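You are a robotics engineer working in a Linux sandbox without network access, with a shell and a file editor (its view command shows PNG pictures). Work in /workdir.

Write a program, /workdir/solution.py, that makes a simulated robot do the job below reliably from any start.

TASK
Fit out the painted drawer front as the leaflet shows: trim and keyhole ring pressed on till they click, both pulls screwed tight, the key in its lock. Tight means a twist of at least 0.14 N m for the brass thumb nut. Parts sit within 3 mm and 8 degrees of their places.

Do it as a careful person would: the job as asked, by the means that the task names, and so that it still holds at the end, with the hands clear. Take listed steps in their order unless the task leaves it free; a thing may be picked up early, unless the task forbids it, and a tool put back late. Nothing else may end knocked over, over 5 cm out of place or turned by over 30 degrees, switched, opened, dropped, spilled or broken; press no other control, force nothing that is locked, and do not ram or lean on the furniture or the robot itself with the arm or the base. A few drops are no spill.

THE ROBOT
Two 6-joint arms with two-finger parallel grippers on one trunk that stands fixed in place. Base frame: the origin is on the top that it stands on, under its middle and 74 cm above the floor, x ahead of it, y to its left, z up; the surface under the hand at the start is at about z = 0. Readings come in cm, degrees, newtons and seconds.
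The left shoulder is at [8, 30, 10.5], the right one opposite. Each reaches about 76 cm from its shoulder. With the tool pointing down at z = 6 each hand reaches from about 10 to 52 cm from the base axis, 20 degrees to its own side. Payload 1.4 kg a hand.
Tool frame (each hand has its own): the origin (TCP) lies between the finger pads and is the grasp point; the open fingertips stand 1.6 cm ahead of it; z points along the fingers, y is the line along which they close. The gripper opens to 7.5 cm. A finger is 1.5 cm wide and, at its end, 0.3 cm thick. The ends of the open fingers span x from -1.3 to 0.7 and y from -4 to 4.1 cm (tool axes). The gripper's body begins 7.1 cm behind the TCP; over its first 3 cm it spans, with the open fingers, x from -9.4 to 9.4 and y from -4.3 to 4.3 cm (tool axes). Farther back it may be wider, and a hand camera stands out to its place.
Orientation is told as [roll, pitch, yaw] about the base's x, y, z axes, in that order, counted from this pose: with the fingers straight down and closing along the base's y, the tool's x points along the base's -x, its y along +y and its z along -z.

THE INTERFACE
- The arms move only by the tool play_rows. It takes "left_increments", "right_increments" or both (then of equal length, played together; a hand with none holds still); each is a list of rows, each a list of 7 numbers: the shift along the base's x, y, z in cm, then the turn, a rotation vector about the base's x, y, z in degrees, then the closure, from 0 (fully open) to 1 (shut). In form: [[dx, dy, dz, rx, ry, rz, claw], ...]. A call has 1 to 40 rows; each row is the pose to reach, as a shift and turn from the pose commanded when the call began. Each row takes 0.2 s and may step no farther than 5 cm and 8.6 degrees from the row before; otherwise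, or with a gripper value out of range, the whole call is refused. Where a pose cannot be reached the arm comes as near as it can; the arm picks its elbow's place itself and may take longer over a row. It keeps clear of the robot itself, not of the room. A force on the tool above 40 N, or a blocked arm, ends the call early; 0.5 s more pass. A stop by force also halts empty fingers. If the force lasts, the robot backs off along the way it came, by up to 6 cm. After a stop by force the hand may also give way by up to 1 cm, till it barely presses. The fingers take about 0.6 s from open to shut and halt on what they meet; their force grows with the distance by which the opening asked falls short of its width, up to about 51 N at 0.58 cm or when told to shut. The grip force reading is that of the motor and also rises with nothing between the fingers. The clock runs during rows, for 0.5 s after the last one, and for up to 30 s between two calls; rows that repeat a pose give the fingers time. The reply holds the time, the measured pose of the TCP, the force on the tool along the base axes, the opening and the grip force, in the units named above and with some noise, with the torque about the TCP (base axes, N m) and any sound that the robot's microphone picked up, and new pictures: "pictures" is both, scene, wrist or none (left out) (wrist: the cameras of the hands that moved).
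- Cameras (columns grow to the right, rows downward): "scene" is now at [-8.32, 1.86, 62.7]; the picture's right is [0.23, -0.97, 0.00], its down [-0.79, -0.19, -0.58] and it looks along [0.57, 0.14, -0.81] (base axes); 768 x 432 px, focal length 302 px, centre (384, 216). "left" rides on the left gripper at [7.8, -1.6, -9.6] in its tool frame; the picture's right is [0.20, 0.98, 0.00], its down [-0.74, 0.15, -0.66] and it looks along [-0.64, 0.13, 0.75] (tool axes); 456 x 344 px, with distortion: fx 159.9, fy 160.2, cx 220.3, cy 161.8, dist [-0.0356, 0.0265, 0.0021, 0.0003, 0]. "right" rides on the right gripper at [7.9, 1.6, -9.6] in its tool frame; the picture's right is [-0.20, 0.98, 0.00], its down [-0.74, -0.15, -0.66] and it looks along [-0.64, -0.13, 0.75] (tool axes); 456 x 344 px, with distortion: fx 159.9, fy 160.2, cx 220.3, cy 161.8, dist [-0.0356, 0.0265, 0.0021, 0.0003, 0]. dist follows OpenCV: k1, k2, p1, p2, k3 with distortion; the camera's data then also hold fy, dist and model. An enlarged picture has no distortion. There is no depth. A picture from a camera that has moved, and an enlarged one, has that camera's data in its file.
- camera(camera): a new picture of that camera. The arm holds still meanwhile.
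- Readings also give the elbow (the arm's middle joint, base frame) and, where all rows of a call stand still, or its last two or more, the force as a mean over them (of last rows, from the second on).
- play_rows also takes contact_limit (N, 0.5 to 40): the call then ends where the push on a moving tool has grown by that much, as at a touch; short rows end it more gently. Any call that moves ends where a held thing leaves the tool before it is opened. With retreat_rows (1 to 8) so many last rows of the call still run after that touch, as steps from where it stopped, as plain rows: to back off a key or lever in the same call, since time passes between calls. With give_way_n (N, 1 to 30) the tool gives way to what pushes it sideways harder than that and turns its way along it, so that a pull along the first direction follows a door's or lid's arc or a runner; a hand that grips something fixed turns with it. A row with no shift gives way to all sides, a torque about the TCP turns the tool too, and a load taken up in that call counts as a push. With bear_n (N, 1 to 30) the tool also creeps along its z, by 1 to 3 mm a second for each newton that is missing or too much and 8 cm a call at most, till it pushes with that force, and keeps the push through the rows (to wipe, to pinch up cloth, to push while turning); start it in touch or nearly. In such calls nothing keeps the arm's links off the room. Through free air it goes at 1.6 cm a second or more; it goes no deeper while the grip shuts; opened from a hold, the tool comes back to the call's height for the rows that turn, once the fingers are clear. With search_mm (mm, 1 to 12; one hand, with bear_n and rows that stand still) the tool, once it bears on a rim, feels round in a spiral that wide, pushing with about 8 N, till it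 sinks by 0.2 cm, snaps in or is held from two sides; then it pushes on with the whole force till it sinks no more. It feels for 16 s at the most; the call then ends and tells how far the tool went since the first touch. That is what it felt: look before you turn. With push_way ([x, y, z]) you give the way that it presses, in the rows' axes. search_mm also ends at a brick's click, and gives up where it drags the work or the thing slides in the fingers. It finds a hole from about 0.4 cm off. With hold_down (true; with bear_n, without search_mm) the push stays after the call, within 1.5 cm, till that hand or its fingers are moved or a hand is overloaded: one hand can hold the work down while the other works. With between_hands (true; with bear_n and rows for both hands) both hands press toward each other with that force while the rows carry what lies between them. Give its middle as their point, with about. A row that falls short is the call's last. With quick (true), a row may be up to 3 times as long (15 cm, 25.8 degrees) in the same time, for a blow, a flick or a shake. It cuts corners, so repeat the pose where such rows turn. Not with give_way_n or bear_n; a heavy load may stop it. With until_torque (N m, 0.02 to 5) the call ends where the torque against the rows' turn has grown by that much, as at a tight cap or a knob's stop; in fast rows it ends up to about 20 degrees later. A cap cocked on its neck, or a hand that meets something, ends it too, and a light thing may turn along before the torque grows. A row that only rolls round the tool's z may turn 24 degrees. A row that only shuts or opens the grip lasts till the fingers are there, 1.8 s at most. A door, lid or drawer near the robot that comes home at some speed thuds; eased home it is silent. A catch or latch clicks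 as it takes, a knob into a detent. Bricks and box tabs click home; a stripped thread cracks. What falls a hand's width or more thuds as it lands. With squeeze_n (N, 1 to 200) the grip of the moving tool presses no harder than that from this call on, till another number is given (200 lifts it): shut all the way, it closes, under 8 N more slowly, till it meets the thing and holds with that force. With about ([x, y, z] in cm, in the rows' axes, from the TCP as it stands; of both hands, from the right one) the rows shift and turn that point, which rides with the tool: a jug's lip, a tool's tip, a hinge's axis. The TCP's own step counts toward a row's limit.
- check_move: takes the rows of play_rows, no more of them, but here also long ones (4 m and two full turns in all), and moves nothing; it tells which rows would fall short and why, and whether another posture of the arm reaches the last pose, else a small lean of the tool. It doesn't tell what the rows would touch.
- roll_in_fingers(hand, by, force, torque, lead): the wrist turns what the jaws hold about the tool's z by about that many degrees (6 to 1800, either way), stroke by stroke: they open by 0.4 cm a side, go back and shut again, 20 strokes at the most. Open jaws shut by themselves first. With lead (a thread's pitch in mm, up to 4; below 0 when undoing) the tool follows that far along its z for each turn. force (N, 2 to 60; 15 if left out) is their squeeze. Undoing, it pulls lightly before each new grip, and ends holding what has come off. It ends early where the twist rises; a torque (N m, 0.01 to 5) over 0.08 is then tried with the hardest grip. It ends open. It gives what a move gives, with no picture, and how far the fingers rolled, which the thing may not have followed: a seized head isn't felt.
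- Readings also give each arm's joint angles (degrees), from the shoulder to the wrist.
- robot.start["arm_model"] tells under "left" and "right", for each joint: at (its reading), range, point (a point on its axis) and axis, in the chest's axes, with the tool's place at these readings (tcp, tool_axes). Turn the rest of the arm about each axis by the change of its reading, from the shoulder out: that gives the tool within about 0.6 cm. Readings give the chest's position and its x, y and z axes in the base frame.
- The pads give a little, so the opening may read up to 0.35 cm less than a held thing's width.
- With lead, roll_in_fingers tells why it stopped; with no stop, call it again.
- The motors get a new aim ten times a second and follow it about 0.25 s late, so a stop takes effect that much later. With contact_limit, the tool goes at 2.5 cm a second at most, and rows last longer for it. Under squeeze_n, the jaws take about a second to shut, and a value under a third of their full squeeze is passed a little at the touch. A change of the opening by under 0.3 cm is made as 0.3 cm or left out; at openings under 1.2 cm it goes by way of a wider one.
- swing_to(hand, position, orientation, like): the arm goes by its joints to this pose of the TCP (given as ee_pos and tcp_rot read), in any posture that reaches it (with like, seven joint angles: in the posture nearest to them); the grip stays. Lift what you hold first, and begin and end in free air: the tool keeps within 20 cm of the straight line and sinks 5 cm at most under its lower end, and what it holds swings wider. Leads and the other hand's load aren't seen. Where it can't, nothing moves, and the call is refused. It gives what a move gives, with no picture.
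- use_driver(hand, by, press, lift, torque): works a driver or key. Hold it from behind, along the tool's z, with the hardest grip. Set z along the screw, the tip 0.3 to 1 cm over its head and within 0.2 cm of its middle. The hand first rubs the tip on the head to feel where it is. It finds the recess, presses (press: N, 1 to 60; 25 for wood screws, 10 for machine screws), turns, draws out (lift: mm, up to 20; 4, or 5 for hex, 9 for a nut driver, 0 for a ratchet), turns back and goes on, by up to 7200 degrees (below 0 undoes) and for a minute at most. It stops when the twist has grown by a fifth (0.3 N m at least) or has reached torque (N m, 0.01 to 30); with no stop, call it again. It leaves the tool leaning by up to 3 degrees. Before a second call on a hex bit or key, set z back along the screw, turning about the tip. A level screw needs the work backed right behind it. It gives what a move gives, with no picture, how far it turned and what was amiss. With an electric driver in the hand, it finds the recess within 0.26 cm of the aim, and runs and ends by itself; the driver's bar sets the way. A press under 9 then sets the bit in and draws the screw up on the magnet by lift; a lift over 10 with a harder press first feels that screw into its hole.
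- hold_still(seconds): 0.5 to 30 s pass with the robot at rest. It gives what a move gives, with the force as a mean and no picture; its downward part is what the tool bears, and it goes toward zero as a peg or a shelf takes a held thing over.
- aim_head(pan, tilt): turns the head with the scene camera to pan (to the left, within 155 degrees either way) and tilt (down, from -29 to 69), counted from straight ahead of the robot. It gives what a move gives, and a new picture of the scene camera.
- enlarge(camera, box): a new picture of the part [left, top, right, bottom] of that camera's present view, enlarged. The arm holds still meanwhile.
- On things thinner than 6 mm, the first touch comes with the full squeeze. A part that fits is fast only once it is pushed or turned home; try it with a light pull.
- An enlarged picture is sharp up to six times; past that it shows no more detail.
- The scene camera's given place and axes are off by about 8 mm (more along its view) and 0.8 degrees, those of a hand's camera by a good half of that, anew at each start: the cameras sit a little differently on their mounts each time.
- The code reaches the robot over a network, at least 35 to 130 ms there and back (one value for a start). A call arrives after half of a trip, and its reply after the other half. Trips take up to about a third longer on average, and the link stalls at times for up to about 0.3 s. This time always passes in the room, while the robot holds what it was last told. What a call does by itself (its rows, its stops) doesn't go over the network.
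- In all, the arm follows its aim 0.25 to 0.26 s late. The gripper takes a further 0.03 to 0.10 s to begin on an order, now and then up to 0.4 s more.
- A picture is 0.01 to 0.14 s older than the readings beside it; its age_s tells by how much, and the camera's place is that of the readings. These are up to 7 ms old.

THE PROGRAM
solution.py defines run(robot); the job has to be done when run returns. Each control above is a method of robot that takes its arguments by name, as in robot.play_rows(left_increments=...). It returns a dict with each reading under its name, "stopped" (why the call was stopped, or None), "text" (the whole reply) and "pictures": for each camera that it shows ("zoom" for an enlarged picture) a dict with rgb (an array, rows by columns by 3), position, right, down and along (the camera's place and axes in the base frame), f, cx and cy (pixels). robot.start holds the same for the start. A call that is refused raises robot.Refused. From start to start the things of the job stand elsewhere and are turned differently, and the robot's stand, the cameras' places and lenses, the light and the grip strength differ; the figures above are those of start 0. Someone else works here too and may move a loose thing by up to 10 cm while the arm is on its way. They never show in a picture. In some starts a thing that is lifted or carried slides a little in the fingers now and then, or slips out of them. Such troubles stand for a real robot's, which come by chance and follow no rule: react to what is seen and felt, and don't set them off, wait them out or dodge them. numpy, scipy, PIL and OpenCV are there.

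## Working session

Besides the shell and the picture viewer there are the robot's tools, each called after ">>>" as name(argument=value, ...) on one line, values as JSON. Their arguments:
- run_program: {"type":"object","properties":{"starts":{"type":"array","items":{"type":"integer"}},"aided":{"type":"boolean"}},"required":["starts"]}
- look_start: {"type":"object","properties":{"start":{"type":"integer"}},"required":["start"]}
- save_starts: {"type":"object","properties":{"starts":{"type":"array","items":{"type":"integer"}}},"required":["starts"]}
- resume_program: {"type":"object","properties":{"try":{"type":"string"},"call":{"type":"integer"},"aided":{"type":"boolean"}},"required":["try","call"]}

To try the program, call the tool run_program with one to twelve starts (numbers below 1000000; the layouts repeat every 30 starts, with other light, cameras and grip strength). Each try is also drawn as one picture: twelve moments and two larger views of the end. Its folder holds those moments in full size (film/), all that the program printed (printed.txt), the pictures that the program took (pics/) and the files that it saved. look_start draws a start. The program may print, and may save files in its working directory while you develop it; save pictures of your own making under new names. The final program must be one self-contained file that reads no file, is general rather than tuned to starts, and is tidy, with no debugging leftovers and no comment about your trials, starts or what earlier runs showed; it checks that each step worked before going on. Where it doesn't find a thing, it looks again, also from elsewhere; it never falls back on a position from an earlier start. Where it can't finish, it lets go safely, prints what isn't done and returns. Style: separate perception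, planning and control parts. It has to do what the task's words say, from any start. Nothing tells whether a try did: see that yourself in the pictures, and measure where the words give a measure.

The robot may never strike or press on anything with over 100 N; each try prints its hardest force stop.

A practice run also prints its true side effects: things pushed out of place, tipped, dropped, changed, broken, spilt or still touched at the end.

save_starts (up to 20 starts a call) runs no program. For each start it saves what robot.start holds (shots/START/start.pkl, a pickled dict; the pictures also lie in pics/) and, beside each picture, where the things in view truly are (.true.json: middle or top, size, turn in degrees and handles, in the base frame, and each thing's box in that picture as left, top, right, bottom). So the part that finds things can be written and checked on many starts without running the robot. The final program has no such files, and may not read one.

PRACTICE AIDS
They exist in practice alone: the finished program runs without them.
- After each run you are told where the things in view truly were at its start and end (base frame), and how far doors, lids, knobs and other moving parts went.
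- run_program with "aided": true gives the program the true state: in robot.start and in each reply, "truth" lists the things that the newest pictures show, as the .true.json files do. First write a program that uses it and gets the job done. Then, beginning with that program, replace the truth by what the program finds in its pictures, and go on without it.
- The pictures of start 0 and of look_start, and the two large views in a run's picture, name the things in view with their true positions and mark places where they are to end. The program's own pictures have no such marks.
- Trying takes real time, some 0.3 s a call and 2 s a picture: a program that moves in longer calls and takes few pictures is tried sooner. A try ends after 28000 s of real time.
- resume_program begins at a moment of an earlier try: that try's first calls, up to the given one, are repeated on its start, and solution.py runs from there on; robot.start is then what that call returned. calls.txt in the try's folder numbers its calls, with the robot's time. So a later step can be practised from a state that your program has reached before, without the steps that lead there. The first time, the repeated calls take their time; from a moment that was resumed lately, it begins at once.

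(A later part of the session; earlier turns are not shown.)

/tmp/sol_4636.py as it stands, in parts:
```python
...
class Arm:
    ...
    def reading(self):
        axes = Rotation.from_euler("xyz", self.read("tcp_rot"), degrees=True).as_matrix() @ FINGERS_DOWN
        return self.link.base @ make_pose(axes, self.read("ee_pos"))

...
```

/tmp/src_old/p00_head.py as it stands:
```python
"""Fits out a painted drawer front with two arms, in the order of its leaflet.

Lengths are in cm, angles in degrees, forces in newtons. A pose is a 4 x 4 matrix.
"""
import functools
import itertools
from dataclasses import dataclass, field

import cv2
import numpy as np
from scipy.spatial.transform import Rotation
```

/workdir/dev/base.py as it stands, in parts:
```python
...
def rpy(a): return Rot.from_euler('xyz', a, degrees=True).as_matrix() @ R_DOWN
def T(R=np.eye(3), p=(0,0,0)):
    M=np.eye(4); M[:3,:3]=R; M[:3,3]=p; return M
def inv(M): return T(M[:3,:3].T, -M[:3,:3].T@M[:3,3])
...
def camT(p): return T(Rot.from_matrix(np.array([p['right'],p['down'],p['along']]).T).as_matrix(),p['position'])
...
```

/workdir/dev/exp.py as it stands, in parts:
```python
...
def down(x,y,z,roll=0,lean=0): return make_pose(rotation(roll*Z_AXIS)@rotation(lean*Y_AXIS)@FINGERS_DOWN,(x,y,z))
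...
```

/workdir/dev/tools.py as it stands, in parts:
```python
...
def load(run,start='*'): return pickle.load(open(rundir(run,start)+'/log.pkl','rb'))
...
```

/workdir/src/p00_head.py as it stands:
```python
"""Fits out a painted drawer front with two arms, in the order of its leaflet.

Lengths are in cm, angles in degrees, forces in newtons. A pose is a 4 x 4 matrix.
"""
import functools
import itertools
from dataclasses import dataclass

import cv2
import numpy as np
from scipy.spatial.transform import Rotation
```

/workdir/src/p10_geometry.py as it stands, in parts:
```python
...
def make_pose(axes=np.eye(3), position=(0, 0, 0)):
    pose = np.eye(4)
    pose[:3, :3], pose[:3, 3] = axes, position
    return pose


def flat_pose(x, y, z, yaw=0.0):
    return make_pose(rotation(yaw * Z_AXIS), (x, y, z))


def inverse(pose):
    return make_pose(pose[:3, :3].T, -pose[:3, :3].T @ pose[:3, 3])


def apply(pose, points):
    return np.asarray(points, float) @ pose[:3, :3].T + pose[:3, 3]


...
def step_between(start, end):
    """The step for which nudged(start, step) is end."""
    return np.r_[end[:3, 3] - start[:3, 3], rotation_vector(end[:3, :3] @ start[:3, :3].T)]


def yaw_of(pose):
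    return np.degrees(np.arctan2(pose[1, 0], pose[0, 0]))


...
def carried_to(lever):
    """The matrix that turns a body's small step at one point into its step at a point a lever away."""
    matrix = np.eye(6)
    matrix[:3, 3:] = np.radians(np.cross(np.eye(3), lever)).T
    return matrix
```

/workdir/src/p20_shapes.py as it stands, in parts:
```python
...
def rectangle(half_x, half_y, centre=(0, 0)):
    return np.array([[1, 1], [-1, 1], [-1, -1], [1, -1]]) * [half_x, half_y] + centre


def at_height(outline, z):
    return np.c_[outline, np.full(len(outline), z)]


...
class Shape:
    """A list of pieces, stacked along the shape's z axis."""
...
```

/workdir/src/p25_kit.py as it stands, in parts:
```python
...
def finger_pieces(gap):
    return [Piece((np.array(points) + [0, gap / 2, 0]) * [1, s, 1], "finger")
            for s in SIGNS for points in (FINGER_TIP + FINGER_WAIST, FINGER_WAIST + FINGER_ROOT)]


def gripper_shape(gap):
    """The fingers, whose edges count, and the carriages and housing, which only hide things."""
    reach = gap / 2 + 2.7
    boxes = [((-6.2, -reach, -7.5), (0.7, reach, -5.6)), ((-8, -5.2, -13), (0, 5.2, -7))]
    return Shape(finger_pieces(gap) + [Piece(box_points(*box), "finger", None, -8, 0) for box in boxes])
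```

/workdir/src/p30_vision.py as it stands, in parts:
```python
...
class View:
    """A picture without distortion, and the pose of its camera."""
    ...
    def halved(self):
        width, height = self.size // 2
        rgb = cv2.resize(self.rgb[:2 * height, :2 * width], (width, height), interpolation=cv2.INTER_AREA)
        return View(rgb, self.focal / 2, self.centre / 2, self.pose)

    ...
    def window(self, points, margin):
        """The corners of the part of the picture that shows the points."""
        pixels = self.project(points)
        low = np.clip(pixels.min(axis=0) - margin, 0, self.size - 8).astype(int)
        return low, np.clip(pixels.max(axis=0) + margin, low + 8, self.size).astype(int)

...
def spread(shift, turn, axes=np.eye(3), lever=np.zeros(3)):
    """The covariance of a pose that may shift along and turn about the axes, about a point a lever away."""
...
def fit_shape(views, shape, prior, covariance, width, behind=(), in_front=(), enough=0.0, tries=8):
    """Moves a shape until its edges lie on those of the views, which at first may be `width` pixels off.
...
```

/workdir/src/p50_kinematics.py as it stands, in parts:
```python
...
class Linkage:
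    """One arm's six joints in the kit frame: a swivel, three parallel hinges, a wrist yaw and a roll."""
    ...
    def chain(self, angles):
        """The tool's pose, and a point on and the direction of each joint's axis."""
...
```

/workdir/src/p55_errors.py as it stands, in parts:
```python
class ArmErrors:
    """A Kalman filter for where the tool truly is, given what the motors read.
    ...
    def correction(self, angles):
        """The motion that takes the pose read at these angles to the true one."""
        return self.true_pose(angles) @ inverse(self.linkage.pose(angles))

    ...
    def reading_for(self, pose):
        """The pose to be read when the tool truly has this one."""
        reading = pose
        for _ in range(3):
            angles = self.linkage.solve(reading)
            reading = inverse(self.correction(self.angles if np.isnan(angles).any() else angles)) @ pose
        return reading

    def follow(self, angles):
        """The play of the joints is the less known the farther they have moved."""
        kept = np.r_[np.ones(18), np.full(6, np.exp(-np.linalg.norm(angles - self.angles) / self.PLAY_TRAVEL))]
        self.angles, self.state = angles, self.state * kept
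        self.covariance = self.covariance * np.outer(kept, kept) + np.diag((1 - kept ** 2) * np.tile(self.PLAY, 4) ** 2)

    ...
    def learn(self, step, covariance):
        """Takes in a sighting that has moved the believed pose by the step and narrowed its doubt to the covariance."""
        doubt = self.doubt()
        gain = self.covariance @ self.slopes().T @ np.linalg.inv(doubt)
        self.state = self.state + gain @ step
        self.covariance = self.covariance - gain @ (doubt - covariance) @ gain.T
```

```bash
cd /workdir; cut -c1-150 runs/012_start12/printed.txt | sed -n 150,200p; grep -v "look\|fix" runs/013_start12/printed.txt | cut -c1-140 | head -120
```

```text
  open [ 0.9  0.8 27.2] ['heard: pop']
  look [-0.1   0.04 -0.16  0.1   0.38  0.1 ] m0.77 part [0.56 4.42 0.02] [-0.1  0.5 -0. ] m0.96
  RESULT [ 0.06 -0.03  0.02 -0.07  0.53 -0.04] [([0.56, 4.4, 0.66], -90.0, 0), ([8.06, -38.5, -1.34], -90.0, 0)]
mount [  8.494  -1.604 -10.357] 0.8183484133461132
mount [ 7.992  1.763 -8.5  ] 0.8590129953434811
plan 0.14593673200087495 0.14357336701505594 seat turn 1 grasp yaw -60 lean 0 [-0.05  0.09  1.7 ] 0.06s
PICK keyhole ring
  at [ 0.07 -0.05 -0.04  0.17 -0.15  0.61]
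  gap 2.45 51.0 []
  held [ 0.01  0.02  0.03 -0.01 -0.09  0.06] m0.92 dH [ 0.05 -0.02 -0.04 -0.16  0.16 -0.3 ] m0.93 err [20.36 38.31 -2.18]
  gap 2.45 []
  held [ 0.08  0.08  0.09  0.06 -0.29  0.11] m0.89 dH [-0.01 -0.   -0.   -0.12  0.09  0.28] m0.93 err [20.5  38.36  0.32]
  truth []
PLACE
  held [-0.16  0.02 -0.03  0.35 -0.14 -0.24] m0.79 dH [-0.01  0.01  0.02  0.48 -0.36 -0.39] m0.95 err [-0.12  0.    2.24  0.71 -0.68 -0.53]
  held [ 0.02  0.01  0.    0.12 -0.12 -0.1 ] m0.79 dH [ 0.02 -0.01 -0.01 -0.3  -0.18  0.17] m0.97 err [ 0.19 -0.06  1.38 -0.5  -0.81  0.25]
  held [ 0.06  0.04 -0.02 -0.03  0.03  0.18] m0.80 dH [ 0.01  0.01 -0.01 -0.01 -0.09  0.22] m0.96 err [ 0.06  0.04  0.96 -0.06 -0.1   0.45]
  held [ 0.08 -0.01  0.02 -0.11 -0.09  0.1 ] m0.81 dH [ 0.01 -0.01 -0.   -0.   -0.04 -0.33] m0.97 err [ 0.11 -0.02  1.07 -0.18 -0.09 -0.17]
    [ 0.04  0.11  0.99 -0.05  0.19 -0.07] F [-2.8  2.5 -1.5] gap 2.45 ["stopped in row 2 (left hand): the force on the tool changed by as mu
  held [-0.04 -0.05  0.   -0.02 -0.02 -0.12] m0.80 dH [-0.02 -0.    0.01  0.1   0.04 -0.36] m0.96 err [-0.02  0.06  1.01  0.03  0.21 -0.56]
  bear 4
    [-0.03 -0.08  0.69 -0.2   0.02 -0.65] F [ 0.8 -0.8  3.4] gap 2.45 []
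  held [-0.01  0.1  -0.    0.18  0.07  0.08] m0.80 dH [ 0.01  0.01 -0.   -0.62 -0.34  0.22] m0.97 err [-0.02  0.04  0.68 -0.64 -0.26 -0.35]
  bear 8
    [-0.03  0.03  0.65 -0.71 -0.33 -0.35] F [ 2.2 -1.5  6.9] gap 2.45 []
  held [ 0.01  0.01  0.02  0.01 -0.01  0.  ] m0.80 dH [ 0.   -0.    0.01 -0.01 -0.15 -0.26] m0.96 err [-0.02  0.05  0.68 -0.72 -0.49 -0.61]
  bear 14
    [-0.03  0.06  0.62 -1.83 -1.37 -0.62] F [ 1.4 -1.2 11. ] gap 2.45 []
  held [ 0.01  0.    0.03  0.   -0.07  0.01] m0.78 dH [-0.   -0.01  0.02 -1.08 -1.17 -0.24] m0.96 err [-0.03  0.05  0.67 -2.9  -2.61 -0.86]
  bear 22
    [-0.08  0.05  0.1  -3.58 -3.07 -0.86] F [-0.6  0.3 16.8] gap 2.45 []
  held [ 0.01  0.01  0.06 -0.06 -0.06  0.01] m0.76 dH [  0.03  -0.05   0.39 -13.01 -13.7    0.16] m0.97 err [ -0.04   0.01   0.54 -16.54 -16
  bear 30
    [ -0.07   0.04   0.24 -17.04 -17.28  -0.65] F [-1.   0.3 25.1] gap 2.45 []
  held [ 0.03 -0.04  0.13 -0.13 -0.22 -0.09] m0.77 dH [ 0.03 -0.02  0.13  0.14 -0.25 -0.38] m0.96 err [ -0.    -0.02   0.49 -17.09 -17.67  -
  relieve
    [  0.02  -0.1    0.67 -16.29 -16.92  -1.29] F [-1.8  1.8  6.9] gap 2.45 []
  open [-0.8  0.2  8.5] []
  RESULT [ 0.06 -0.06  0.16 -0.94 -1.54 -0.02] []
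plan 0.3781776054711072 0.2887986675558743 seat turn 0 grasp yaw -90 lean 0 [-0.    0.1   1.25] 0.02s
PICK back plate
  at [-0.09 -0.06 -0.12  0.11  0.08 -0.02]
  gap 3.7 50.9 []
  held [ 0.02 -0.02  0.   -0.03 -0.04 -0.07] m0.82 dH [-0.02  0.02  0.04  0.2   0.6  -0.1 ] m0.78 err [-7.11 34.19 -1.34]
  gap 3.7 []
  held [ 0.08  0.02 -0.01  0.05 -0.19  0.01] m0.78 dH [-0.01  0.05  0.03  0.1  -0.06 -0.02] m0.79 err [-7.19 34.21  0.99]
  truth [([-7.3, 34.5, 1.9], -90.0, 1), ([-7.2, -34.5, -0.5], -90.0, 0)]
PLACE
  held [-0.01  0.03  0.05  0.05  0.02  0.01] m0.96 dH [ 0.01 -0.06 -0.07 -0.42  0.73  0.18] m0.83 err [ 0.2  -0.21  3.03 -0.65  0.41  0.34]
  held [-0.01  0.03 -0.03  0.11  0.07  0.07] m0.95 dH [-0.   -0.   -0.01 -0.06 -0.03 -0.01] m0.83 err [-0.13  0.04  1.87  0.27  0.12 -0.2 ]
  held [ 0.01 -0.08  0.01 -0.03 -0.07 -0.22] m0.95 dH [ 0.   -0.02  0.    0.05 -0.04 -0.02] m0.82 err [-0.14  0.02  1.87  0.18  0.21 -0.14]
  held [-0.02 -0.01 -0.01  0.    0.05  0.  ] m0.96 dH [-0.    0.02 -0.   -0.07 -0.12  0.06] m0.82 err [ 0.03 -0.09  2.03 -0.09 -0.26  0.01]
    [ 0.06 -0.18  1.72 -0.31 -0.55  0.01] F [ 1.  -1.  -0.8] gap 3.7 []
  held [0.01 0.04 0.02 0.03 0.   0.08] m0.95 dH [ 0.01  0.01  0.01  0.02  0.22 -0.03] m0.82 err [ 0.08 -0.14  1.75 -0.26 -0.32  0.06]
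    [ 0.11 -0.14  1.37 -0.38 -0.52  0.15] F [ 0.3 -0.4 -1.2] gap 3.7 []
  held [-0.02 -0.01  0.01  0.01  0.04 -0.06] m0.95 dH [-0.   -0.01 -0.   -0.07 -0.07 -0.  ] m0.82 err [ 0.1  -0.16  1.37 -0.44 -0.56  0.08]
    [ 0.08 -0.14  0.94 -0.45 -0.56  0.09] F [-0.1 -0.5 -0.3] gap 3.7 []
  held [-0.   -0.    0.01 -0.01  0.01 -0.  ] m0.95 dH [ 0.   -0.01 -0.02 -0.31 -0.06 -0.13] m0.79 err [ 0.08 -0.15  0.93 -0.77 -0.61 -0.04]
    [ 0.11 -0.16  0.54 -0.88 -0.61 -0.04] F [-0.3  0.2 -0.5] gap 3.7 []
  held [ 0.   -0.01  0.01  0.02 -0.03  0.  ] m0.94 dH [-0.01  0.01  0.02  0.35  0.16  0.1 ] m0.81 err [ 0.11 -0.17  0.56 -0.5  -0.48  0.06]
  open [-0.5 -0.1  0.3] []
  RESULT [ 0.04 -0.12 -0.19 -1.24  1.8  -1.12] [([1.6, 13.5, 0.7], -91.0, 0), ([-7.2, -34.5, -0.5], -90.0, 0)]
plan 2.157817457055231 2.066774353038115 seat turn 0 grasp yaw -90 lean 12 [-4.3   0.32  1.4 ] 0.02s
PICK bail
  at [ 0.08 -0.01 -0.03 -0.09 -0.19 -0.07]
  gap 1.48 50.8 []
  held [-0.01 -0.03  0.   -0.05  0.01 -0.06] m0.79 dH [ 0.06 -0.04 -0.01 -0.02 -0.09 -0.06] m0.91 err [ 1.01 33.32 -1.52]
  gap 1.48 []
  held [ 0.11  0.08 -0.02  0.18 -0.22  0.  ] m0.80 dH [ 0.01  0.02 -0.    0.01 -0.13  0.01] m0.94 err [ 0.99 33.18  0.55]
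  truth [([-1.1, 33.3, 0.9], -90.0, 0), ([-1.1, -33.5, -1.2], -90.0, 0)]
PLACE
  held [-0.02 -0.05  0.02  0.09 -0.11 -0.16] m0.84 dH [-0.   -0.01  0.01  0.01 -0.42 -0.02] m0.90 err [ 0.2  -0.26  2.92  0.04 -1.02 -0.4 ]
  held [-0.04  0.    0.02  0.1  -0.07 -0.  ] m0.82 dH [ 0.   -0.01 -0.01 -0.09 -0.1  -0.03] m0.89 err [ 0.01  0.09  1.6   0.43 -0.03  0.06]
  held [-0.01 -0.   -0.    0.02  0.02 -0.  ] m0.83 dH [ 0.    0.   -0.    0.01  0.02 -0.03] m0.88 err [ 0.06  0.08  1.58 -0.05  0.12  0.2 ]
  held [ 0.04  0.04 -0.01  0.02 -0.03  0.07] m0.83 dH [ 0.02  0.02 -0.01 -0.04 -0.02  0.02] m0.89 err [ 0.06  0.07  1.62 -0.08 -0.02  0.22]
    [ 0.15  0.05  1.36 -0.29 -0.21  0.26] F [ 0.8  0.1 -0.5] gap 1.48 []
  held [ 0.01 -0.01  0.   -0.   -0.02 -0.02] m0.80 dH [-0.02 -0.02  0.01  0.05  0.01 -0.  ] m0.88 err [ 0.14  0.03  1.38 -0.25 -0.21  0.24]
    [ 0.03  0.03  0.94 -0.27 -0.2   0.15] F [-0.1 -0.9 -0.2] gap 1.48 []
  held [ 0.02  0.04 -0.    0.02 -0.01  0.09] m0.77 dH [-0.    0.01  0.01 -0.07  0.08 -0.07] m0.87 err [ 0.05  0.08  0.94 -0.32 -0.13  0.16]
    [ 0.08  0.06  0.38 -0.34  0.07  0.22] F [0.6 0.1 0.2] gap 1.48 []
  held [-0.01  0.    0.01  0.04 -0.03 -0.06] m0.76 dH [-0.01 -0.    0.01  0.04  0.1   0.02] m0.81 err [ 0.07  0.05  0.4  -0.25  0.15  0.18]
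    [ 0.07  0.03  0.15 -0.27  0.05  0.1 ] F [-0.1  0.7  1.7] gap 1.48 []
  held [-0.    0.01  0.01 -0.03  0.01  0.07] m0.76 dH [-0.    0.01  0.01  0.18 -0.15  0.06] m0.80 err [ 0.06  0.05  0.18 -0.11 -0.09  0.23]
  open [-0.1 -0.3  0.3] []
  RESULT [ 0.08  0.03  0.16  0.02 -0.52  0.22] [([-0.4, 13.5, 0.8], -90.0, 0), ([-1.1, -33.5, -1.2], -90.0, 0)]
plan 0.46231495702591385 0.25388942267289444 seat turn 0 grasp yaw 90 lean 0 [-0.   -0.1   5.57] 0.02s
PICK key
  at [ 0.09  0.04  0.11  0.02 -0.26 -0.95]
  gap 0.42 51.1 []
  held [ 0.01  0.   -0.01  0.02 -0.02 -0.  ] m0.84 dH [-0.   -0.08 -0.01 -1.02  0.89  0.4 ] m0.46 err [ 20.2  -38.6   -1.96]
  gap 0.42 []
  held [ 0.18  0.11 -0.06  0.01 -0.21  0.15] m0.81 dH [ 0.04  0.13  0.01  1.68 -0.56  0.03] m0.81 err [ 20.41 -38.58   1.84]
  truth [([20.5, -38.6, 4.8], -90.0, 1)]
PLACE
  held [ 0.06  0.03  0.03  0.16 -0.1  -0.13] m0.91 dH [ 0.01  0.01 -0.01  0.04  0.   -0.38] m0.52 err [ 0.21  0.11  3.49  1.03 -0.95 -0.98]
  held [ 0.01 -0.08 -0.02 -0.22 -0.08 -0.02] m0.92 dH [ 0.   -0.02  0.01 -0.   -0.19  0.09] m0.44 err [-0.04 -0.14  2.27 -0.31 -0.14  0.1 ]
  held [-0.02  0.    0.   -0.04  0.01  0.02] m0.91 dH [-0.01  0.01  0.01 -0.05  0.07  0.04] m0.33 err [-0.05 -0.15  2.04 -0.6   0.05  0.16]
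  held [-0.09  0.03 -0.02 -0.11  0.04  0.16] m0.91 dH [-0.01  0.   -0.    0.09 -0.09 -0.05] m0.44 err [ 0.01 -0.05  1.98 -0.31 -0.01  0.07]
    [-0.08 -0.04  1.42 -0.47  0.01  0.17] F [0.4 0.3 0.9] gap 0.42 []
  held [ 0.05 -0.01 -0.02 -0.02 -0.04 -0.06] m0.91 dH [ 0.03 -0.01 -0.02 -0.24  0.06  0.05] m0.41 err [-0.   -0.06  1.39 -0.73  0.03  0.16]
    [ 0.   -0.07  0.83 -0.79  0.04  0.16] F [0.8 1.  0.2] gap 0.42 []
  held [-0.   -0.    0.02  0.    0.02 -0.  ] m0.90 dH [ 0.07  0.25  0.1   1.93 -0.62  0.32] m0.43 err [ 0.06  0.18  0.95  1.14 -0.56  0.47]
    [ 0.04  0.18  0.32  1.08 -0.44  0.47] F [-0.4  1.2  0.1] gap 0.42 []
  held [ 0.01 -0.01 -0.02 -0.05 -0.01  0.  ] m0.89 dH [-0.02 -0.06 -0.07  0.8  -0.13 -0.05] m0.26 err [ 0.03  0.11  0.23  1.83 -0.59  0.42]
    [ 0.09  0.05  0.13  1.84 -0.59  0.32] F [0.5 1.  1. ] gap 0.42 ["stopped in row 3 (right hand): the force on the tool changed by as much
  held [-0.05  0.04  0.01  0.02  0.01  0.08] m0.87 dH [-0.03 -0.14 -0.01 -1.97  0.28 -0.01] m0.27 err [ 0.01 -0.05  0.13 -0.11 -0.29  0.39]
    [-0.03 -0.04  0.13 -0.11 -0.29  0.39] F [-0.2  0.1  0.8] gap 0.42 ["stopped in row 2 (right hand): the force on the tool changed by as m
  held [ 0.01 -0.01  0.   -0.01  0.    0.  ] m0.88 dH [ 0.01  0.    0.01  0.3   0.09 -0.1 ] m0.27 err [-0.02 -0.05  0.14  0.18 -0.2   0.29]
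    [-0.03 -0.04  0.13  0.29 -0.2   0.28] F [-0.5 -0.1  0.3] gap 0.42 ["stopped in row 3 (right hand): the force on the tool changed by as m
  held [-0.   -0.01  0.01 -0.01 -0.    0.  ] m0.88 dH [-0.01  0.01 -0.    0.09  0.26 -0.37] m0.23 err [-0.04 -0.04  0.14  0.37  0.05 -0.08]
  open [-0.5 -0.1 -0.2] []
  RESULT [ 0.02  0.1   0.02 -0.15  0.34 -0.69] [([0.4, 0.1, 1.7], -91.0, 2)]
plan 0.33460405587936215 0.007134770367487062 seat turn 21 grasp yaw 0 lean 0 [-0.1   0.    1.65] 0.06s
PICK thumb nut
  at [-0.03 -0.06 -0.19 -0.05 -0.05 -1.48]
  gap 2.1 51.3 []
  held [-0.01  0.04 -0.    0.01  0.01  0.1 ] m0.95 dH [ 0.11 -0.1  -0.    0.28 -1.43  0.07] m0.69 err [15.2  38.87 -1.82]
  gap 2.1 []
  held [-0.02  0.07  0.01 -0.08 -0.02  0.09] m0.96 dH [ 0.02  0.01  0.03  0.71 -1.01  0.08] m0.64 err [15.13 38.85  0.22]
  truth [([1.8, 47.4, -2.4], -166.0, 120), ([15.3, 38.9, 1.2], 90.0, 1)]
  held [-0.03  0.01  0.06  0.01 -0.06 -0.06] m0.78 dH [-0.01  0.01 -0.   -0.23 -0.1  -0.02] m0.76 err [-0.03 -0.04  2.33 -0.33 -0.78 -0.23]
  held [-0.   -0.04  0.01 -0.02 -0.02 -0.03] m0.78 dH [ 0.04 -0.03 -0.05  0.1  -0.12  0.06] m0.76 err [ 0.03 -0.07  1.1   0.14 -0.05 -0.17]
  held [-0.06  0.01 -0.01  0.14  0.16 -0.  ] m0.79 dH [-0.11  0.11  0.05  0.62  0.32 -0.01] m0.75 err [-0.27  0.26  1.03  0.98  0.76 -0.07]
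```

```bash
cd /workdir; grep -v "fix" runs/013_start12/printed.txt | cut -c1-170 | tail -22; for r in 014 015; do echo == $r; cut -c1-220 runs/${r}_start12/printed.txt | head -24; done; python3 - <<'E'
import pickle
L=pickle.load(open('/workdir/runs/016_start0/log.pkl','rb'))
s=L[0][2]['pictures']
for c in s: print(c,s[c]['f'],s[c]['cx'],s[c]['cy'],s[c]['rgb'].shape)
n0=0
for n,k,o in L:
    if n=='enlarge' and n0<16: n0+=1; z=o['pictures']['zoom']; print(k,z['f'],z['cx'],z['cy'],z['rgb'].shape,'left_ee_pos' in o, z['rgb'].mean().round())
    if n=='aim_head': print(k,o['head pan, tilt'], o['t'])
E
```

```text
left_mean force: [0.41, -0.26, 0.28]
left_moment: [0.01, -0.01, 0.04]
left_finger_gap: 7.5
left_grasp_force: 0.1
left_joint angles: [27.2, 13.0, 0.0, 102.7, 67.1, 90.5, -19.2]
left_elbow: [13.11, 26.4, 36.2]
right_ee_pos: [25.38, -49.24, 20.65]
right_tcp_rot: [0.4, -24.2, -44.7]
right_contact_force: [-0.2, 0.0, -0.2]
right_mean force: [0.02, 0.13, 0.04]
right_moment: [0.01, -0.01, -0.02]
right_finger_gap: 1.43
right_grasp_force: 0.1
right_joint angles: [-45.1, -9.8, 0.0, 95.4, 70.2, 89.4, -0.4]
right_elbow: [4.32, -28.2, 36.5]
chest position: [0.02, -0.0, 10.51]
chest axes: [[1.0, 0.0, 0.0], [0.0, 1.0, 0.0], [0.0, 0.0, 1.0]]
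head pan, tilt: [4.2, 58.3]
fingers rolled: 360.0
strokes: 3
  held [ 0.06  0.02  0.   -0.03 -0.12  0.12] m0.75 dH [-0.05  0.2  -0.02 -0.44 -1.16  0.02] m0.72 err [-0.1   0.09  0.94 -0.38 -2.6   2.96]
[([1.8, 47.4, -2.4], -166.0, 120), ([1.7, 16.7, 2.8], 29.0, 0)]
== 014
302.4 [31.07, 18.98, 6.91] [-3.1, 0.4, -123.9] [-0.01, -0.01, 0.01] None ['fingers rolled: 266.0', 'strokes: 3'] ['stopped', 'text', 't', 'chest position', 'chest axes', 'head pan, tilt', 'fingers rolled', 'strokes', 'tr
[{'name': 'brass thumb nut', 'centre': [31.0, 49.4, 1.0], 'size': [2.2, 2.2, 2.4], 'yaw': -166.0, 'tilt': 120, 'foot_top_z': [-0.7, 2.6]}, {'name': 'brass thumb nut', 'centre': [30.8, 18.7, 6.1], 'size': [2.2, 2.2, 2.4],
370.1 [31.11, 19.09, 7.0] [-2.6, 0.3, -128.4] [-0.02, 0.01, 0.01] None ['fingers rolled: 181.0', 'strokes: 3'] ['stopped', 'text', 't', 'chest position', 'chest axes', 'head pan, tilt', 'fingers rolled', 'strokes', 'trut
[{'name': 'brass thumb nut', 'centre': [31.0, 49.4, 1.0], 'size': [2.2, 2.2, 2.4], 'yaw': -166.0, 'tilt': 120, 'foot_top_z': [-0.7, 2.6]}, {'name': 'brass thumb nut', 'centre': [30.7, 18.7, 6.1], 'size': [2.2, 2.2, 2.4],
453.7 [31.02, 19.08, 7.31] [-2.1, 0.6, -124.2] [-0.03, 0.03, 0.01] None ['fingers rolled: 377.0', 'strokes: 4'] ['stopped', 'text', 't', 'chest position', 'chest axes', 'head pan, tilt', 'fingers rolled', 'strokes', 'tru
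[{'name': 'brass thumb nut', 'centre': [31.0, 49.4, 1.0], 'size': [2.2, 2.2, 2.4], 'yaw': -166.0, 'tilt': 120, 'foot_top_z': [-0.7, 2.6]}, {'name': 'brass thumb nut', 'centre': [30.7, 18.7, 6.0], 'size': [2.2, 2.2, 2.4],
520.6 [31.35, 19.31, 6.94] [-1.5, 1.0, -121.7] [-0.02, 0.01, 0.01] None ['fingers rolled: 181.0', 'strokes: 3'] ['stopped', 'text', 't', 'chest position', 'chest axes', 'head pan, tilt', 'fingers rolled', 'strokes', 'tru
[{'name': 'brass thumb nut', 'centre': [31.0, 49.4, 1.0], 'size': [2.2, 2.2, 2.4], 'yaw': -166.0, 'tilt': 120, 'foot_top_z': [-0.7, 2.6]}, {'name': 'brass thumb nut', 'centre': [30.7, 18.7, 5.9], 'size': [2.2, 2.2, 2.4],
== 015
103.50891900062561 584.3 [31.08, 19.1, 6.58] [-1.1, 1.2, -124.9] [-0.02, -0.02, 0.01] None ['fingers rolled: 181.0', 'strokes: 3'] ['stopped', 'text', 't', 'chest position', 'chest axes', 'head pan, tilt', 'fingers rolle
[]
114.2316906452179 648.4 [31.09, 19.12, 6.5] [-1.2, 0.9, -127.8] [-0.02, 0.02, 0.0] None ['fingers rolled: 181.0', 'strokes: 3'] ['stopped', 'text', 't', 'chest position', 'chest axes', 'head pan, tilt', 'fingers rolled',
[]
112.03636384010315 711.0 [30.99, 19.25, 6.34] [-1.1, 0.7, -125.9] [0.02, 0.03, 0.01] None ['fingers rolled: 186.0', 'strokes: 3'] ['stopped', 'text', 't', 'chest position', 'chest axes', 'head pan, tilt', 'fingers rolled
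[]
117.05548739433289 773.9 [30.7, 19.02, 6.19] [-1.4, 1.3, -124.6] [-0.03, -0.03, 0.0] None ['fingers rolled: 180.0', 'strokes: 2'] ['stopped', 'text', 't', 'chest position', 'chest axes', 'head pan, tilt', 'fingers rolled
[]
149.83416271209717 841.2 [30.83, 19.12, 6.55] [0.8, -1.1, 56.6] [0.0, -0.03, -0.01] the twist at the wrist rose to the torque asked for ['fingers rolled: 181.0', 'strokes: 4', 'stopped: the twist at the wrist rose to the
[]
t: 841.2
left_ee_pos: [30.83, 19.12, 6.55]
left_tcp_rot: [0.8, -1.1, 56.6]
left_contact_force: [-0.2, 0.5, 0.4]
left_mean force: [0.1, -0.07, -0.01]
left_moment: [0.0, -0.03, -0.01]
left_finger_gap: 7.45
left_grasp_force: 0.1
left_joint angles: [15.6, 4.1, 0.0, 113.8, 62.6, 91.3, 72.2]
left_elbow: [9.81, 28.91, 36.79]
right_ee_pos: [25.37, -49.29, 20.65]
right_tcp_rot: [0.4, -24.2, -44.7]
right_contact_force: [0.3, -0.5, -0.3]
right_mean force: [0.06, 0.11, 0.04]
scene 301.9 384.0 216.0 (432, 768, 3)
right 159.9 220.3 161.8 (344, 456, 3)
left 159.9 220.3 161.8 (344, 456, 3)
{'pan': 0, 'tilt': 58} [0.0, 57.9] 6.3
{'pan': 3.077455399424377, 'tilt': 56} [3.0, 56.0] 7.4
{'camera': 'scene', 'box': [447, 211, 697, 351]} 927.4 -193.5 16.3 (432, 768, 3) False 87.0
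{'camera': 'scene', 'box': [260, 204, 502, 340]} 958.0 393.5 38.3 (432, 768, 3) False 92.0
{'camera': 'scene', 'box': [86, 198, 320, 330]} 987.9 976.4 58.9 (432, 768, 3) False 82.0
{'camera': 'scene', 'box': [448, 131, 632, 235]} 1253.9 -264.0 353.1 (432, 768, 3) False 93.0
{'camera': 'scene', 'box': [300, 128, 474, 226]} 1330.7 370.8 387.9 (432, 768, 3) False 114.0
{'camera': 'scene', 'box': [151, 120, 335, 224]} 1253.9 969.7 398.8 (432, 768, 3) False 87.0
{'camera': 'left', 'box': [121, 85, 310, 227]} 380.5 239.5 188.1 (347, 456, 3) False 92.0
{'camera': 'left', 'box': [0, 0, 456, 344]} 160.8 222.1 164.7 (347, 456, 3) False 103.0
{'camera': 'left', 'box': [0, 0, 456, 344]} 160.8 222.1 164.7 (347, 456, 3) False 108.0
{'camera': 'left', 'box': [0, 20, 240, 200]} 304.2 413.4 273.7 (347, 456, 3) False 110.0
{'camera': 'left', 'box': [216, 20, 456, 200]} 304.2 16.7 273.7 (347, 456, 3) False 85.0
{'camera': 'left', 'box': [100, 100, 356, 293]} 281.3 214.5 112.7 (347, 456, 3) False 75.0
{'camera': 'right', 'box': [130, 85, 319, 228]} 380.5 217.9 186.8 (347, 456, 3) False 92.0
{'camera': 'right', 'box': [0, 0, 456, 344]} 160.8 222.1 164.7 (347, 456, 3) False 107.0
{'camera': 'right', 'box': [0, 0, 456, 344]} 160.8 222.1 164.7 (347, 456, 3) False 95.0
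{'camera': 'right', 'box': [0, 20, 240, 200]} 304.2 413.4 273.7 (347, 456, 3) False 87.0
```

```bash
cd /workdir; df -h /workdir /tmp | cat; du -sh runs; python3 - <<'E'
import pickle,numpy as np
L=pickle.load(open('/workdir/runs/013_start12/log.pkl','rb'))
d=[];prev=None
for n,k,o in L:
    if n=='enlarge':
        p=np.array(o['pictures']['zoom']['position'])
        if prev is not None and prev[0]==k['camera']: d.append(np.linalg.norm(p-prev[1]))
        prev=(k['camera'],p)
    else: prev=None
print(np.round(np.sort(d)[::-1][:10],3),len(d))
import sys; sys.path.insert(0,'dev')
from base import *
e=[]
for (n0,k0,o0),(n,k,o) in zip(L,L[1:]):
    if n=='enlarge' and n0=='play_rows' and k['camera']=='left':
        M=T(rpy(o0['left_tcp_rot']),o0['left_ee_pos']); e.append((inv(M)@camT(o['pictures']['zoom']))[:3,3])
e=np.array(e); print(np.median(e,0),np.abs(e-np.median(e,0)).max(0),e.std(0))
E
```

```text
Filesystem      Size  Used Avail Use% Mounted on
/dev/vda        252G  2.4G   79G   3% /
/dev/vda        252G  2.4G   79G   3% /
817M	runs
[0.055 0.05  0.042 0.041 0.037 0.032 0.032 0.028 0.024 0.024] 74
[ 7.86213009 -1.57545736 -9.67250441] [0.11224812 0.08116339 0.18711086] [0.03537772 0.02751033 0.03003015]
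```

```bash
cd /workdir; cat > src/p65_link.py <<'E'


# ======================================================================================
# Control: the robot's cameras and arms
# ======================================================================================

class Setback(Exception):
    """A step hasn't worked, but may be tried again."""


def camera_pose(picture):
    axes = np.transpose([picture["right"], picture["down"], picture["along"]])
    return make_pose(Rotation.from_matrix(axes).as_matrix(), picture["position"])


def view_of(picture, pose):
    return View(picture["rgb"], picture["f"], (picture["cx"], picture["cy"]), pose)


class Link:
    """The robot's controls, its latest readings, and whether the last part pressed on has clicked."""

    def __init__(self, robot):
        self.robot, self.start, self.readings = robot, robot.start, robot.start
        self.base = np.eye(4)
        self.clicked = False

    def call(self, control, **arguments):
        try:
            reply = getattr(self.robot, control)(**arguments)
        except self.robot.Refused as refusal:
            raise Setback(f"the robot refused {control}: {refusal}") from refusal
        if "left_ee_pos" in reply:
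            self.readings = reply
        for sound in re.findall("snap|click|pop", reply.get("heard") or ""):
            self.clicked = sound != "pop"
        return reply

    def picture(self, camera, low, high):
        return self.call("enlarge", camera=camera, box=[round(float(value)) for value in (*low, *high)])["pictures"]["zoom"]

    def mosaic(self, camera, lens, low, high, zoom):
        """A window of the view `lens`, put together from enlarged pictures."""
        tile = lens.size / zoom
        counts = np.ceil((high - low) / tile - 0.05).astype(int)
        lasts = np.maximum(high - tile, 0)
        focal, centre = zoom * lens.focal, zoom * (lens.centre - low)
        rgb = np.zeros((*(zoom * (high - low))[::-1], 3), np.uint8)
        covered = np.zeros(rgb.shape[:2], np.uint8)
        for corner in itertools.product(*map(np.linspace, np.minimum(low, lasts), lasts, counts)):
            picture = self.picture(camera, corner, corner + tile)
            scale = focal / picture["f"]
            warp = np.c_[scale * np.eye(2), centre - 0.5 - scale * (np.array([picture["cx"], picture["cy"]]) - 0.5)]
            inside = cv2.warpAffine(np.ones(picture["rgb"].shape[:2], np.uint8), warp, covered.shape[::-1])
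            pixels = cv2.warpAffine(picture["rgb"], warp, covered.shape[::-1], flags=cv2.INTER_CUBIC, borderMode=cv2.BORDER_REPLICATE)
            fresh = (inside > 0) | (cv2.dilate(inside, np.ones((25, 25))) > covered)
            rgb[fresh] = pixels[fresh]
            covered |= inside
        return View(rgb, focal, centre, lens.pose)


class Head:
    TILT = 56

    def __init__(self, link):
        self.link = link

    def aim(self, pan):
        picture = self.link.call("aim_head", pan=float(pan), tilt=self.TILT)["pictures"]["scene"]
        return view_of(picture, self.link.base @ camera_pose(picture))

    def find_kit(self):
        """The kit's pose in the base frame."""
        picture = self.link.start["pictures"]["scene"]
        fits = []
        for view in itertools.chain([view_of(picture, camera_pose(picture))], map(self.aim, (0, 30, -30, 60, -60))):
            fits.append(find_kit(view))
            if fits[-1].match > 0.6:
                break
        best = max(fits, key=lambda fit: fit.match)
        if best.match < 0.35:
            raise Setback("the drawer front isn't in sight")
        return flat_pose(*best.pose[:2, 3], -TABLE_LEVEL, yaw_of(best.pose))

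    def overview(self, scenery, robot):
        """An enlarged view of the kit and the table round it, in the kit frame."""
        x, y, _ = inverse(self.link.base)[:3, 3]
        lens = self.aim(np.degrees(np.arctan2(y, x + 8)))
        view = self.link.mosaic("scene", lens, *lens.window(at_height(rectangle(26, 52, (6, 0)), TABLE_LEVEL), 0), 3)
        for coarse in (view.halved(), view):
            fit = fit_shape([coarse], scenery, np.eye(4), spread(0.8, 0.8), 14, in_front=robot, enough=0.6)
            view.pose = inverse(fit.pose) @ view.pose
        return view
E
cat > src/p70_arm.py <<'E'


class Arm:
    """One arm with its gripper and camera. Poses and steps are given in the kit frame."""
    ROW_SHIFT, ROW_TURN, ROW_JOINTS = 3.0, 7.0, 5.0
    STIFFNESS = 7.0

    def __init__(self, link, side):
        self.link, self.side = link, side
        chest = make_pose(np.transpose(link.start["chest axes"]), link.start["chest position"])
        self.linkage = Linkage(link.start["arm_model"][side], link.base @ chest)
        self.errors = ArmErrors(self.linkage, self.angles())
        self.reading = self.read_pose(link.start)
        picture = link.start["pictures"][side]
        self.lens = view_of(picture, np.eye(4))
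        self.mount = self.given_mount = inverse(self.reading) @ link.base @ camera_pose(picture)
        self.opening = min(self.gap(), OPEN_GAP)
        self.strain = np.zeros(3)    # how far the command lies beyond what the tool touches

    def read(self, name):
        return self.link.readings[f"{self.side}_{name}"]

    def read_pose(self, readings):
        axes = Rotation.from_euler("xyz", readings[f"{self.side}_tcp_rot"], degrees=True).as_matrix() @ FINGERS_DOWN
        return self.link.base @ make_pose(axes, readings[f"{self.side}_ee_pos"])

    def angles(self):
        return np.array(self.read("joint angles"))[JOINTS]

    def gap(self):
        return self.read("finger_gap")

    def push(self):
        """The force with which the tool bears down."""
        return self.read("contact_force")[2]

    def pose(self):
        """Where the tool is believed to be."""
        return self.errors.correction(self.angles()) @ self.reading

    def play(self, steps, openings=None, **options):
        """Plays steps from the commanded pose as rows; tells why they ended early, if they did."""
        to_base = self.link.base[:3, :3]
        openings = [self.opening] * len(steps) if openings is None else openings
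        rows = [np.r_[step[:3] @ to_base, step[3:] @ to_base, np.clip(1 - opening / OPEN_GAP, 0, 1)].tolist()
                for step, opening in zip(steps, openings)]
        aim = self.reading[:3, 3] + self.strain + steps[-1][:3]
        reply = self.link.call("play_rows", **{f"{self.side}_increments": rows}, **options)
        self.reading, self.opening = self.read_pose(reply), openings[-1]
        self.errors.follow(self.angles())
        self.strain = np.zeros(3) if reply["stopped"] else aim - self.reading[:3, 3]
        return reply["stopped"]

    def shift(self, step, pace=1.0):
        """Moves along a straight line by the step."""
        share = max(np.linalg.norm(step[:3]) / self.ROW_SHIFT, np.linalg.norm(step[3:]) / self.ROW_TURN) / pace
        count = int(np.clip(np.ceil(share), 1, 40))
        stopped = self.play([step * (row + 1) / count for row in range(count)])
        if stopped:
            raise Setback(stopped)

    def rise(self, height, pace=0.4):
        self.shift(np.r_[height * Z_AXIS, 0, 0, 0], pace)

    def step_to(self, pose):
        return step_between(self.reading, self.errors.reading_for(pose))

    def glide(self, pose, pace=0.4, tolerance=np.inf):
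        """Moves through free air along a straight line, and makes up for what the arm then lacks."""
        for _ in range(3):
            self.shift(self.step_to(pose), pace)
            self.strain = np.zeros(3)
            if np.linalg.norm(self.step_to(pose)[:3]) < tolerance:
                break

    def swing(self, waypoints):
        """Moves through free air by the joints, through the given sets of angles."""
        poses = [self.linkage.pose(self.angles())]
        for start, end in zip([self.angles(), *waypoints], waypoints):
            for count in itertools.count(int(np.ceil(np.abs(end - start).max() / self.ROW_JOINTS))):
                leg = [self.linkage.pose(angles) for angles in np.linspace(start, end, count + 1)]
                steps = np.reshape([step_between(a, b) for a, b in zip(leg, leg[1:])], (-1, 2, 3))
                if np.all(np.linalg.norm(steps, axis=2) <= [self.ROW_SHIFT, self.ROW_TURN]):
                    break
            poses += leg[1:]
        for first in range(0, len(poses) - 1, 40):
            stopped = self.play([step_between(poses[first], pose) for pose in poses[first + 1:first + 41]])
            self.strain = np.zeros(3)
            if stopped:
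                raise Setback(stopped)

    def roll(self, poses, opening, **options):
        """Goes to the first pose, sets the fingers there and turns through the others."""
        steps = [self.step_to(pose) for pose in poses]
        return self.play([steps[0]] * 2 + steps, [self.opening] + [opening] * (len(steps) + 1), **options)

    def set_gap(self, opening):
        self.play([np.zeros(6)] * 2, [opening] * 2)

    def press(self, force):
        """Bears down harder step by step, up to the force or until something clicks."""
        for _ in range(12):
            lacking, depth = force - self.push(), -self.strain[2]
            if self.link.clicked or lacking < 1.5 or depth > 7:
                break
            stiffness = max(self.STIFFNESS, self.push() / max(depth, 0.5))
            self.play([-min(lacking, 7) / stiffness * share * np.r_[Z_AXIS, 0, 0, 0] for share in (0.5, 1)])

    def feel_for_hole(self, force=8):
        """Rubs what is held over a rim until it sinks."""
        self.play([np.zeros(6)] * 4, bear_n=force, search_mm=4, push_way=[0, 0, -1])
        self.strain = -Z_AXIS * np.clip(self.push(), 0, 2 * force) / self.STIFFNESS

    def relieve(self):
        """Takes the command back to where the tool is."""
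        if np.linalg.norm(self.strain) > 0.2:
            self.shift(np.r_[-self.strain, 0, 0, 0], 0.4)
        self.strain = np.zeros(3)

    def view(self, points=None):
        """A picture of all that the camera sees, or an enlarged one of some points."""
        low, high = np.zeros(2), self.lens.size
        if points is not None:
            first, last = self.lens.window(apply(inverse(self.pose() @ self.mount), points), 12)
            extent = high * max(1 / 6, *((last - first) / high))
            low = np.clip((first + last - extent) / 2, 0, high - extent)
            high = low + extent
        picture = self.link.picture(self.side, low, high)
        self.reading = self.link.base @ camera_pose(picture) @ inverse(self.given_mount)
        return view_of(picture, self.pose() @ self.mount)

    def detailed_view(self):
        view = self.link.mosaic(self.side, self.lens, np.zeros(2, int), self.lens.size, 2)
        view.pose = self.pose() @ self.mount
        return view

    def gripper(self):
        return gripper_shape(self.gap()), self.pose()

    def locate(self, views, scenery, in_front):
        """Corrects the believed pose, and the views' poses, by fitting the fixed things to the views."""
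        believed, doubt = self.pose(), self.errors.doubt()
        carry = carried_to(-believed[:3, 3])
        width = 2.5 * max(view.focal for view in views) * (np.sqrt(np.trace(doubt[:3, :3])) / 18 + 0.002)
        fit = fit_shape(views, scenery, np.eye(4), carry @ doubt @ carry.T, width, in_front=in_front, enough=0.55, tries=4)
        if fit.match < 0.4:
            return False
        back = np.linalg.inv(carry)
        self.errors.learn(step_between(believed, inverse(fit.pose) @ believed), back @ fit.covariance @ back.T)
        for view in views:
            view.pose = inverse(fit.pose) @ view.pose
        return True

    def calibrate(self, scenery):
        """Finds where the camera sits by fitting the fingers to a picture of them."""
        tool, fingers = self.pose(), Shape(finger_pieces(self.gap()))
        view = self.view(apply(tool, fingers.points[fingers.points[:, 2] > -2] * 1.2))
        view.pose = self.mount
        doubt = spread(np.array([0.5, 0.5, 0.8]), 0.4, self.mount[:3, :3], self.mount[:3, 3])
        fit = fit_shape([view], fingers, np.eye(4), doubt, 30, [(scenery, inverse(tool))], enough=0.9, tries=10)
        if fit.match > 0.5:
            self.mount = inverse(fit.pose) @ self.mount
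        return fit.match > 0.5
E
python3 - <<'E'
import re
p='/workdir/src/p00_head.py'; s=open(p).read(); s=s.replace('import itertools\n','import itertools\nimport re\n'); open(p,'w').write(s)
E
```

```text
(no output)
```

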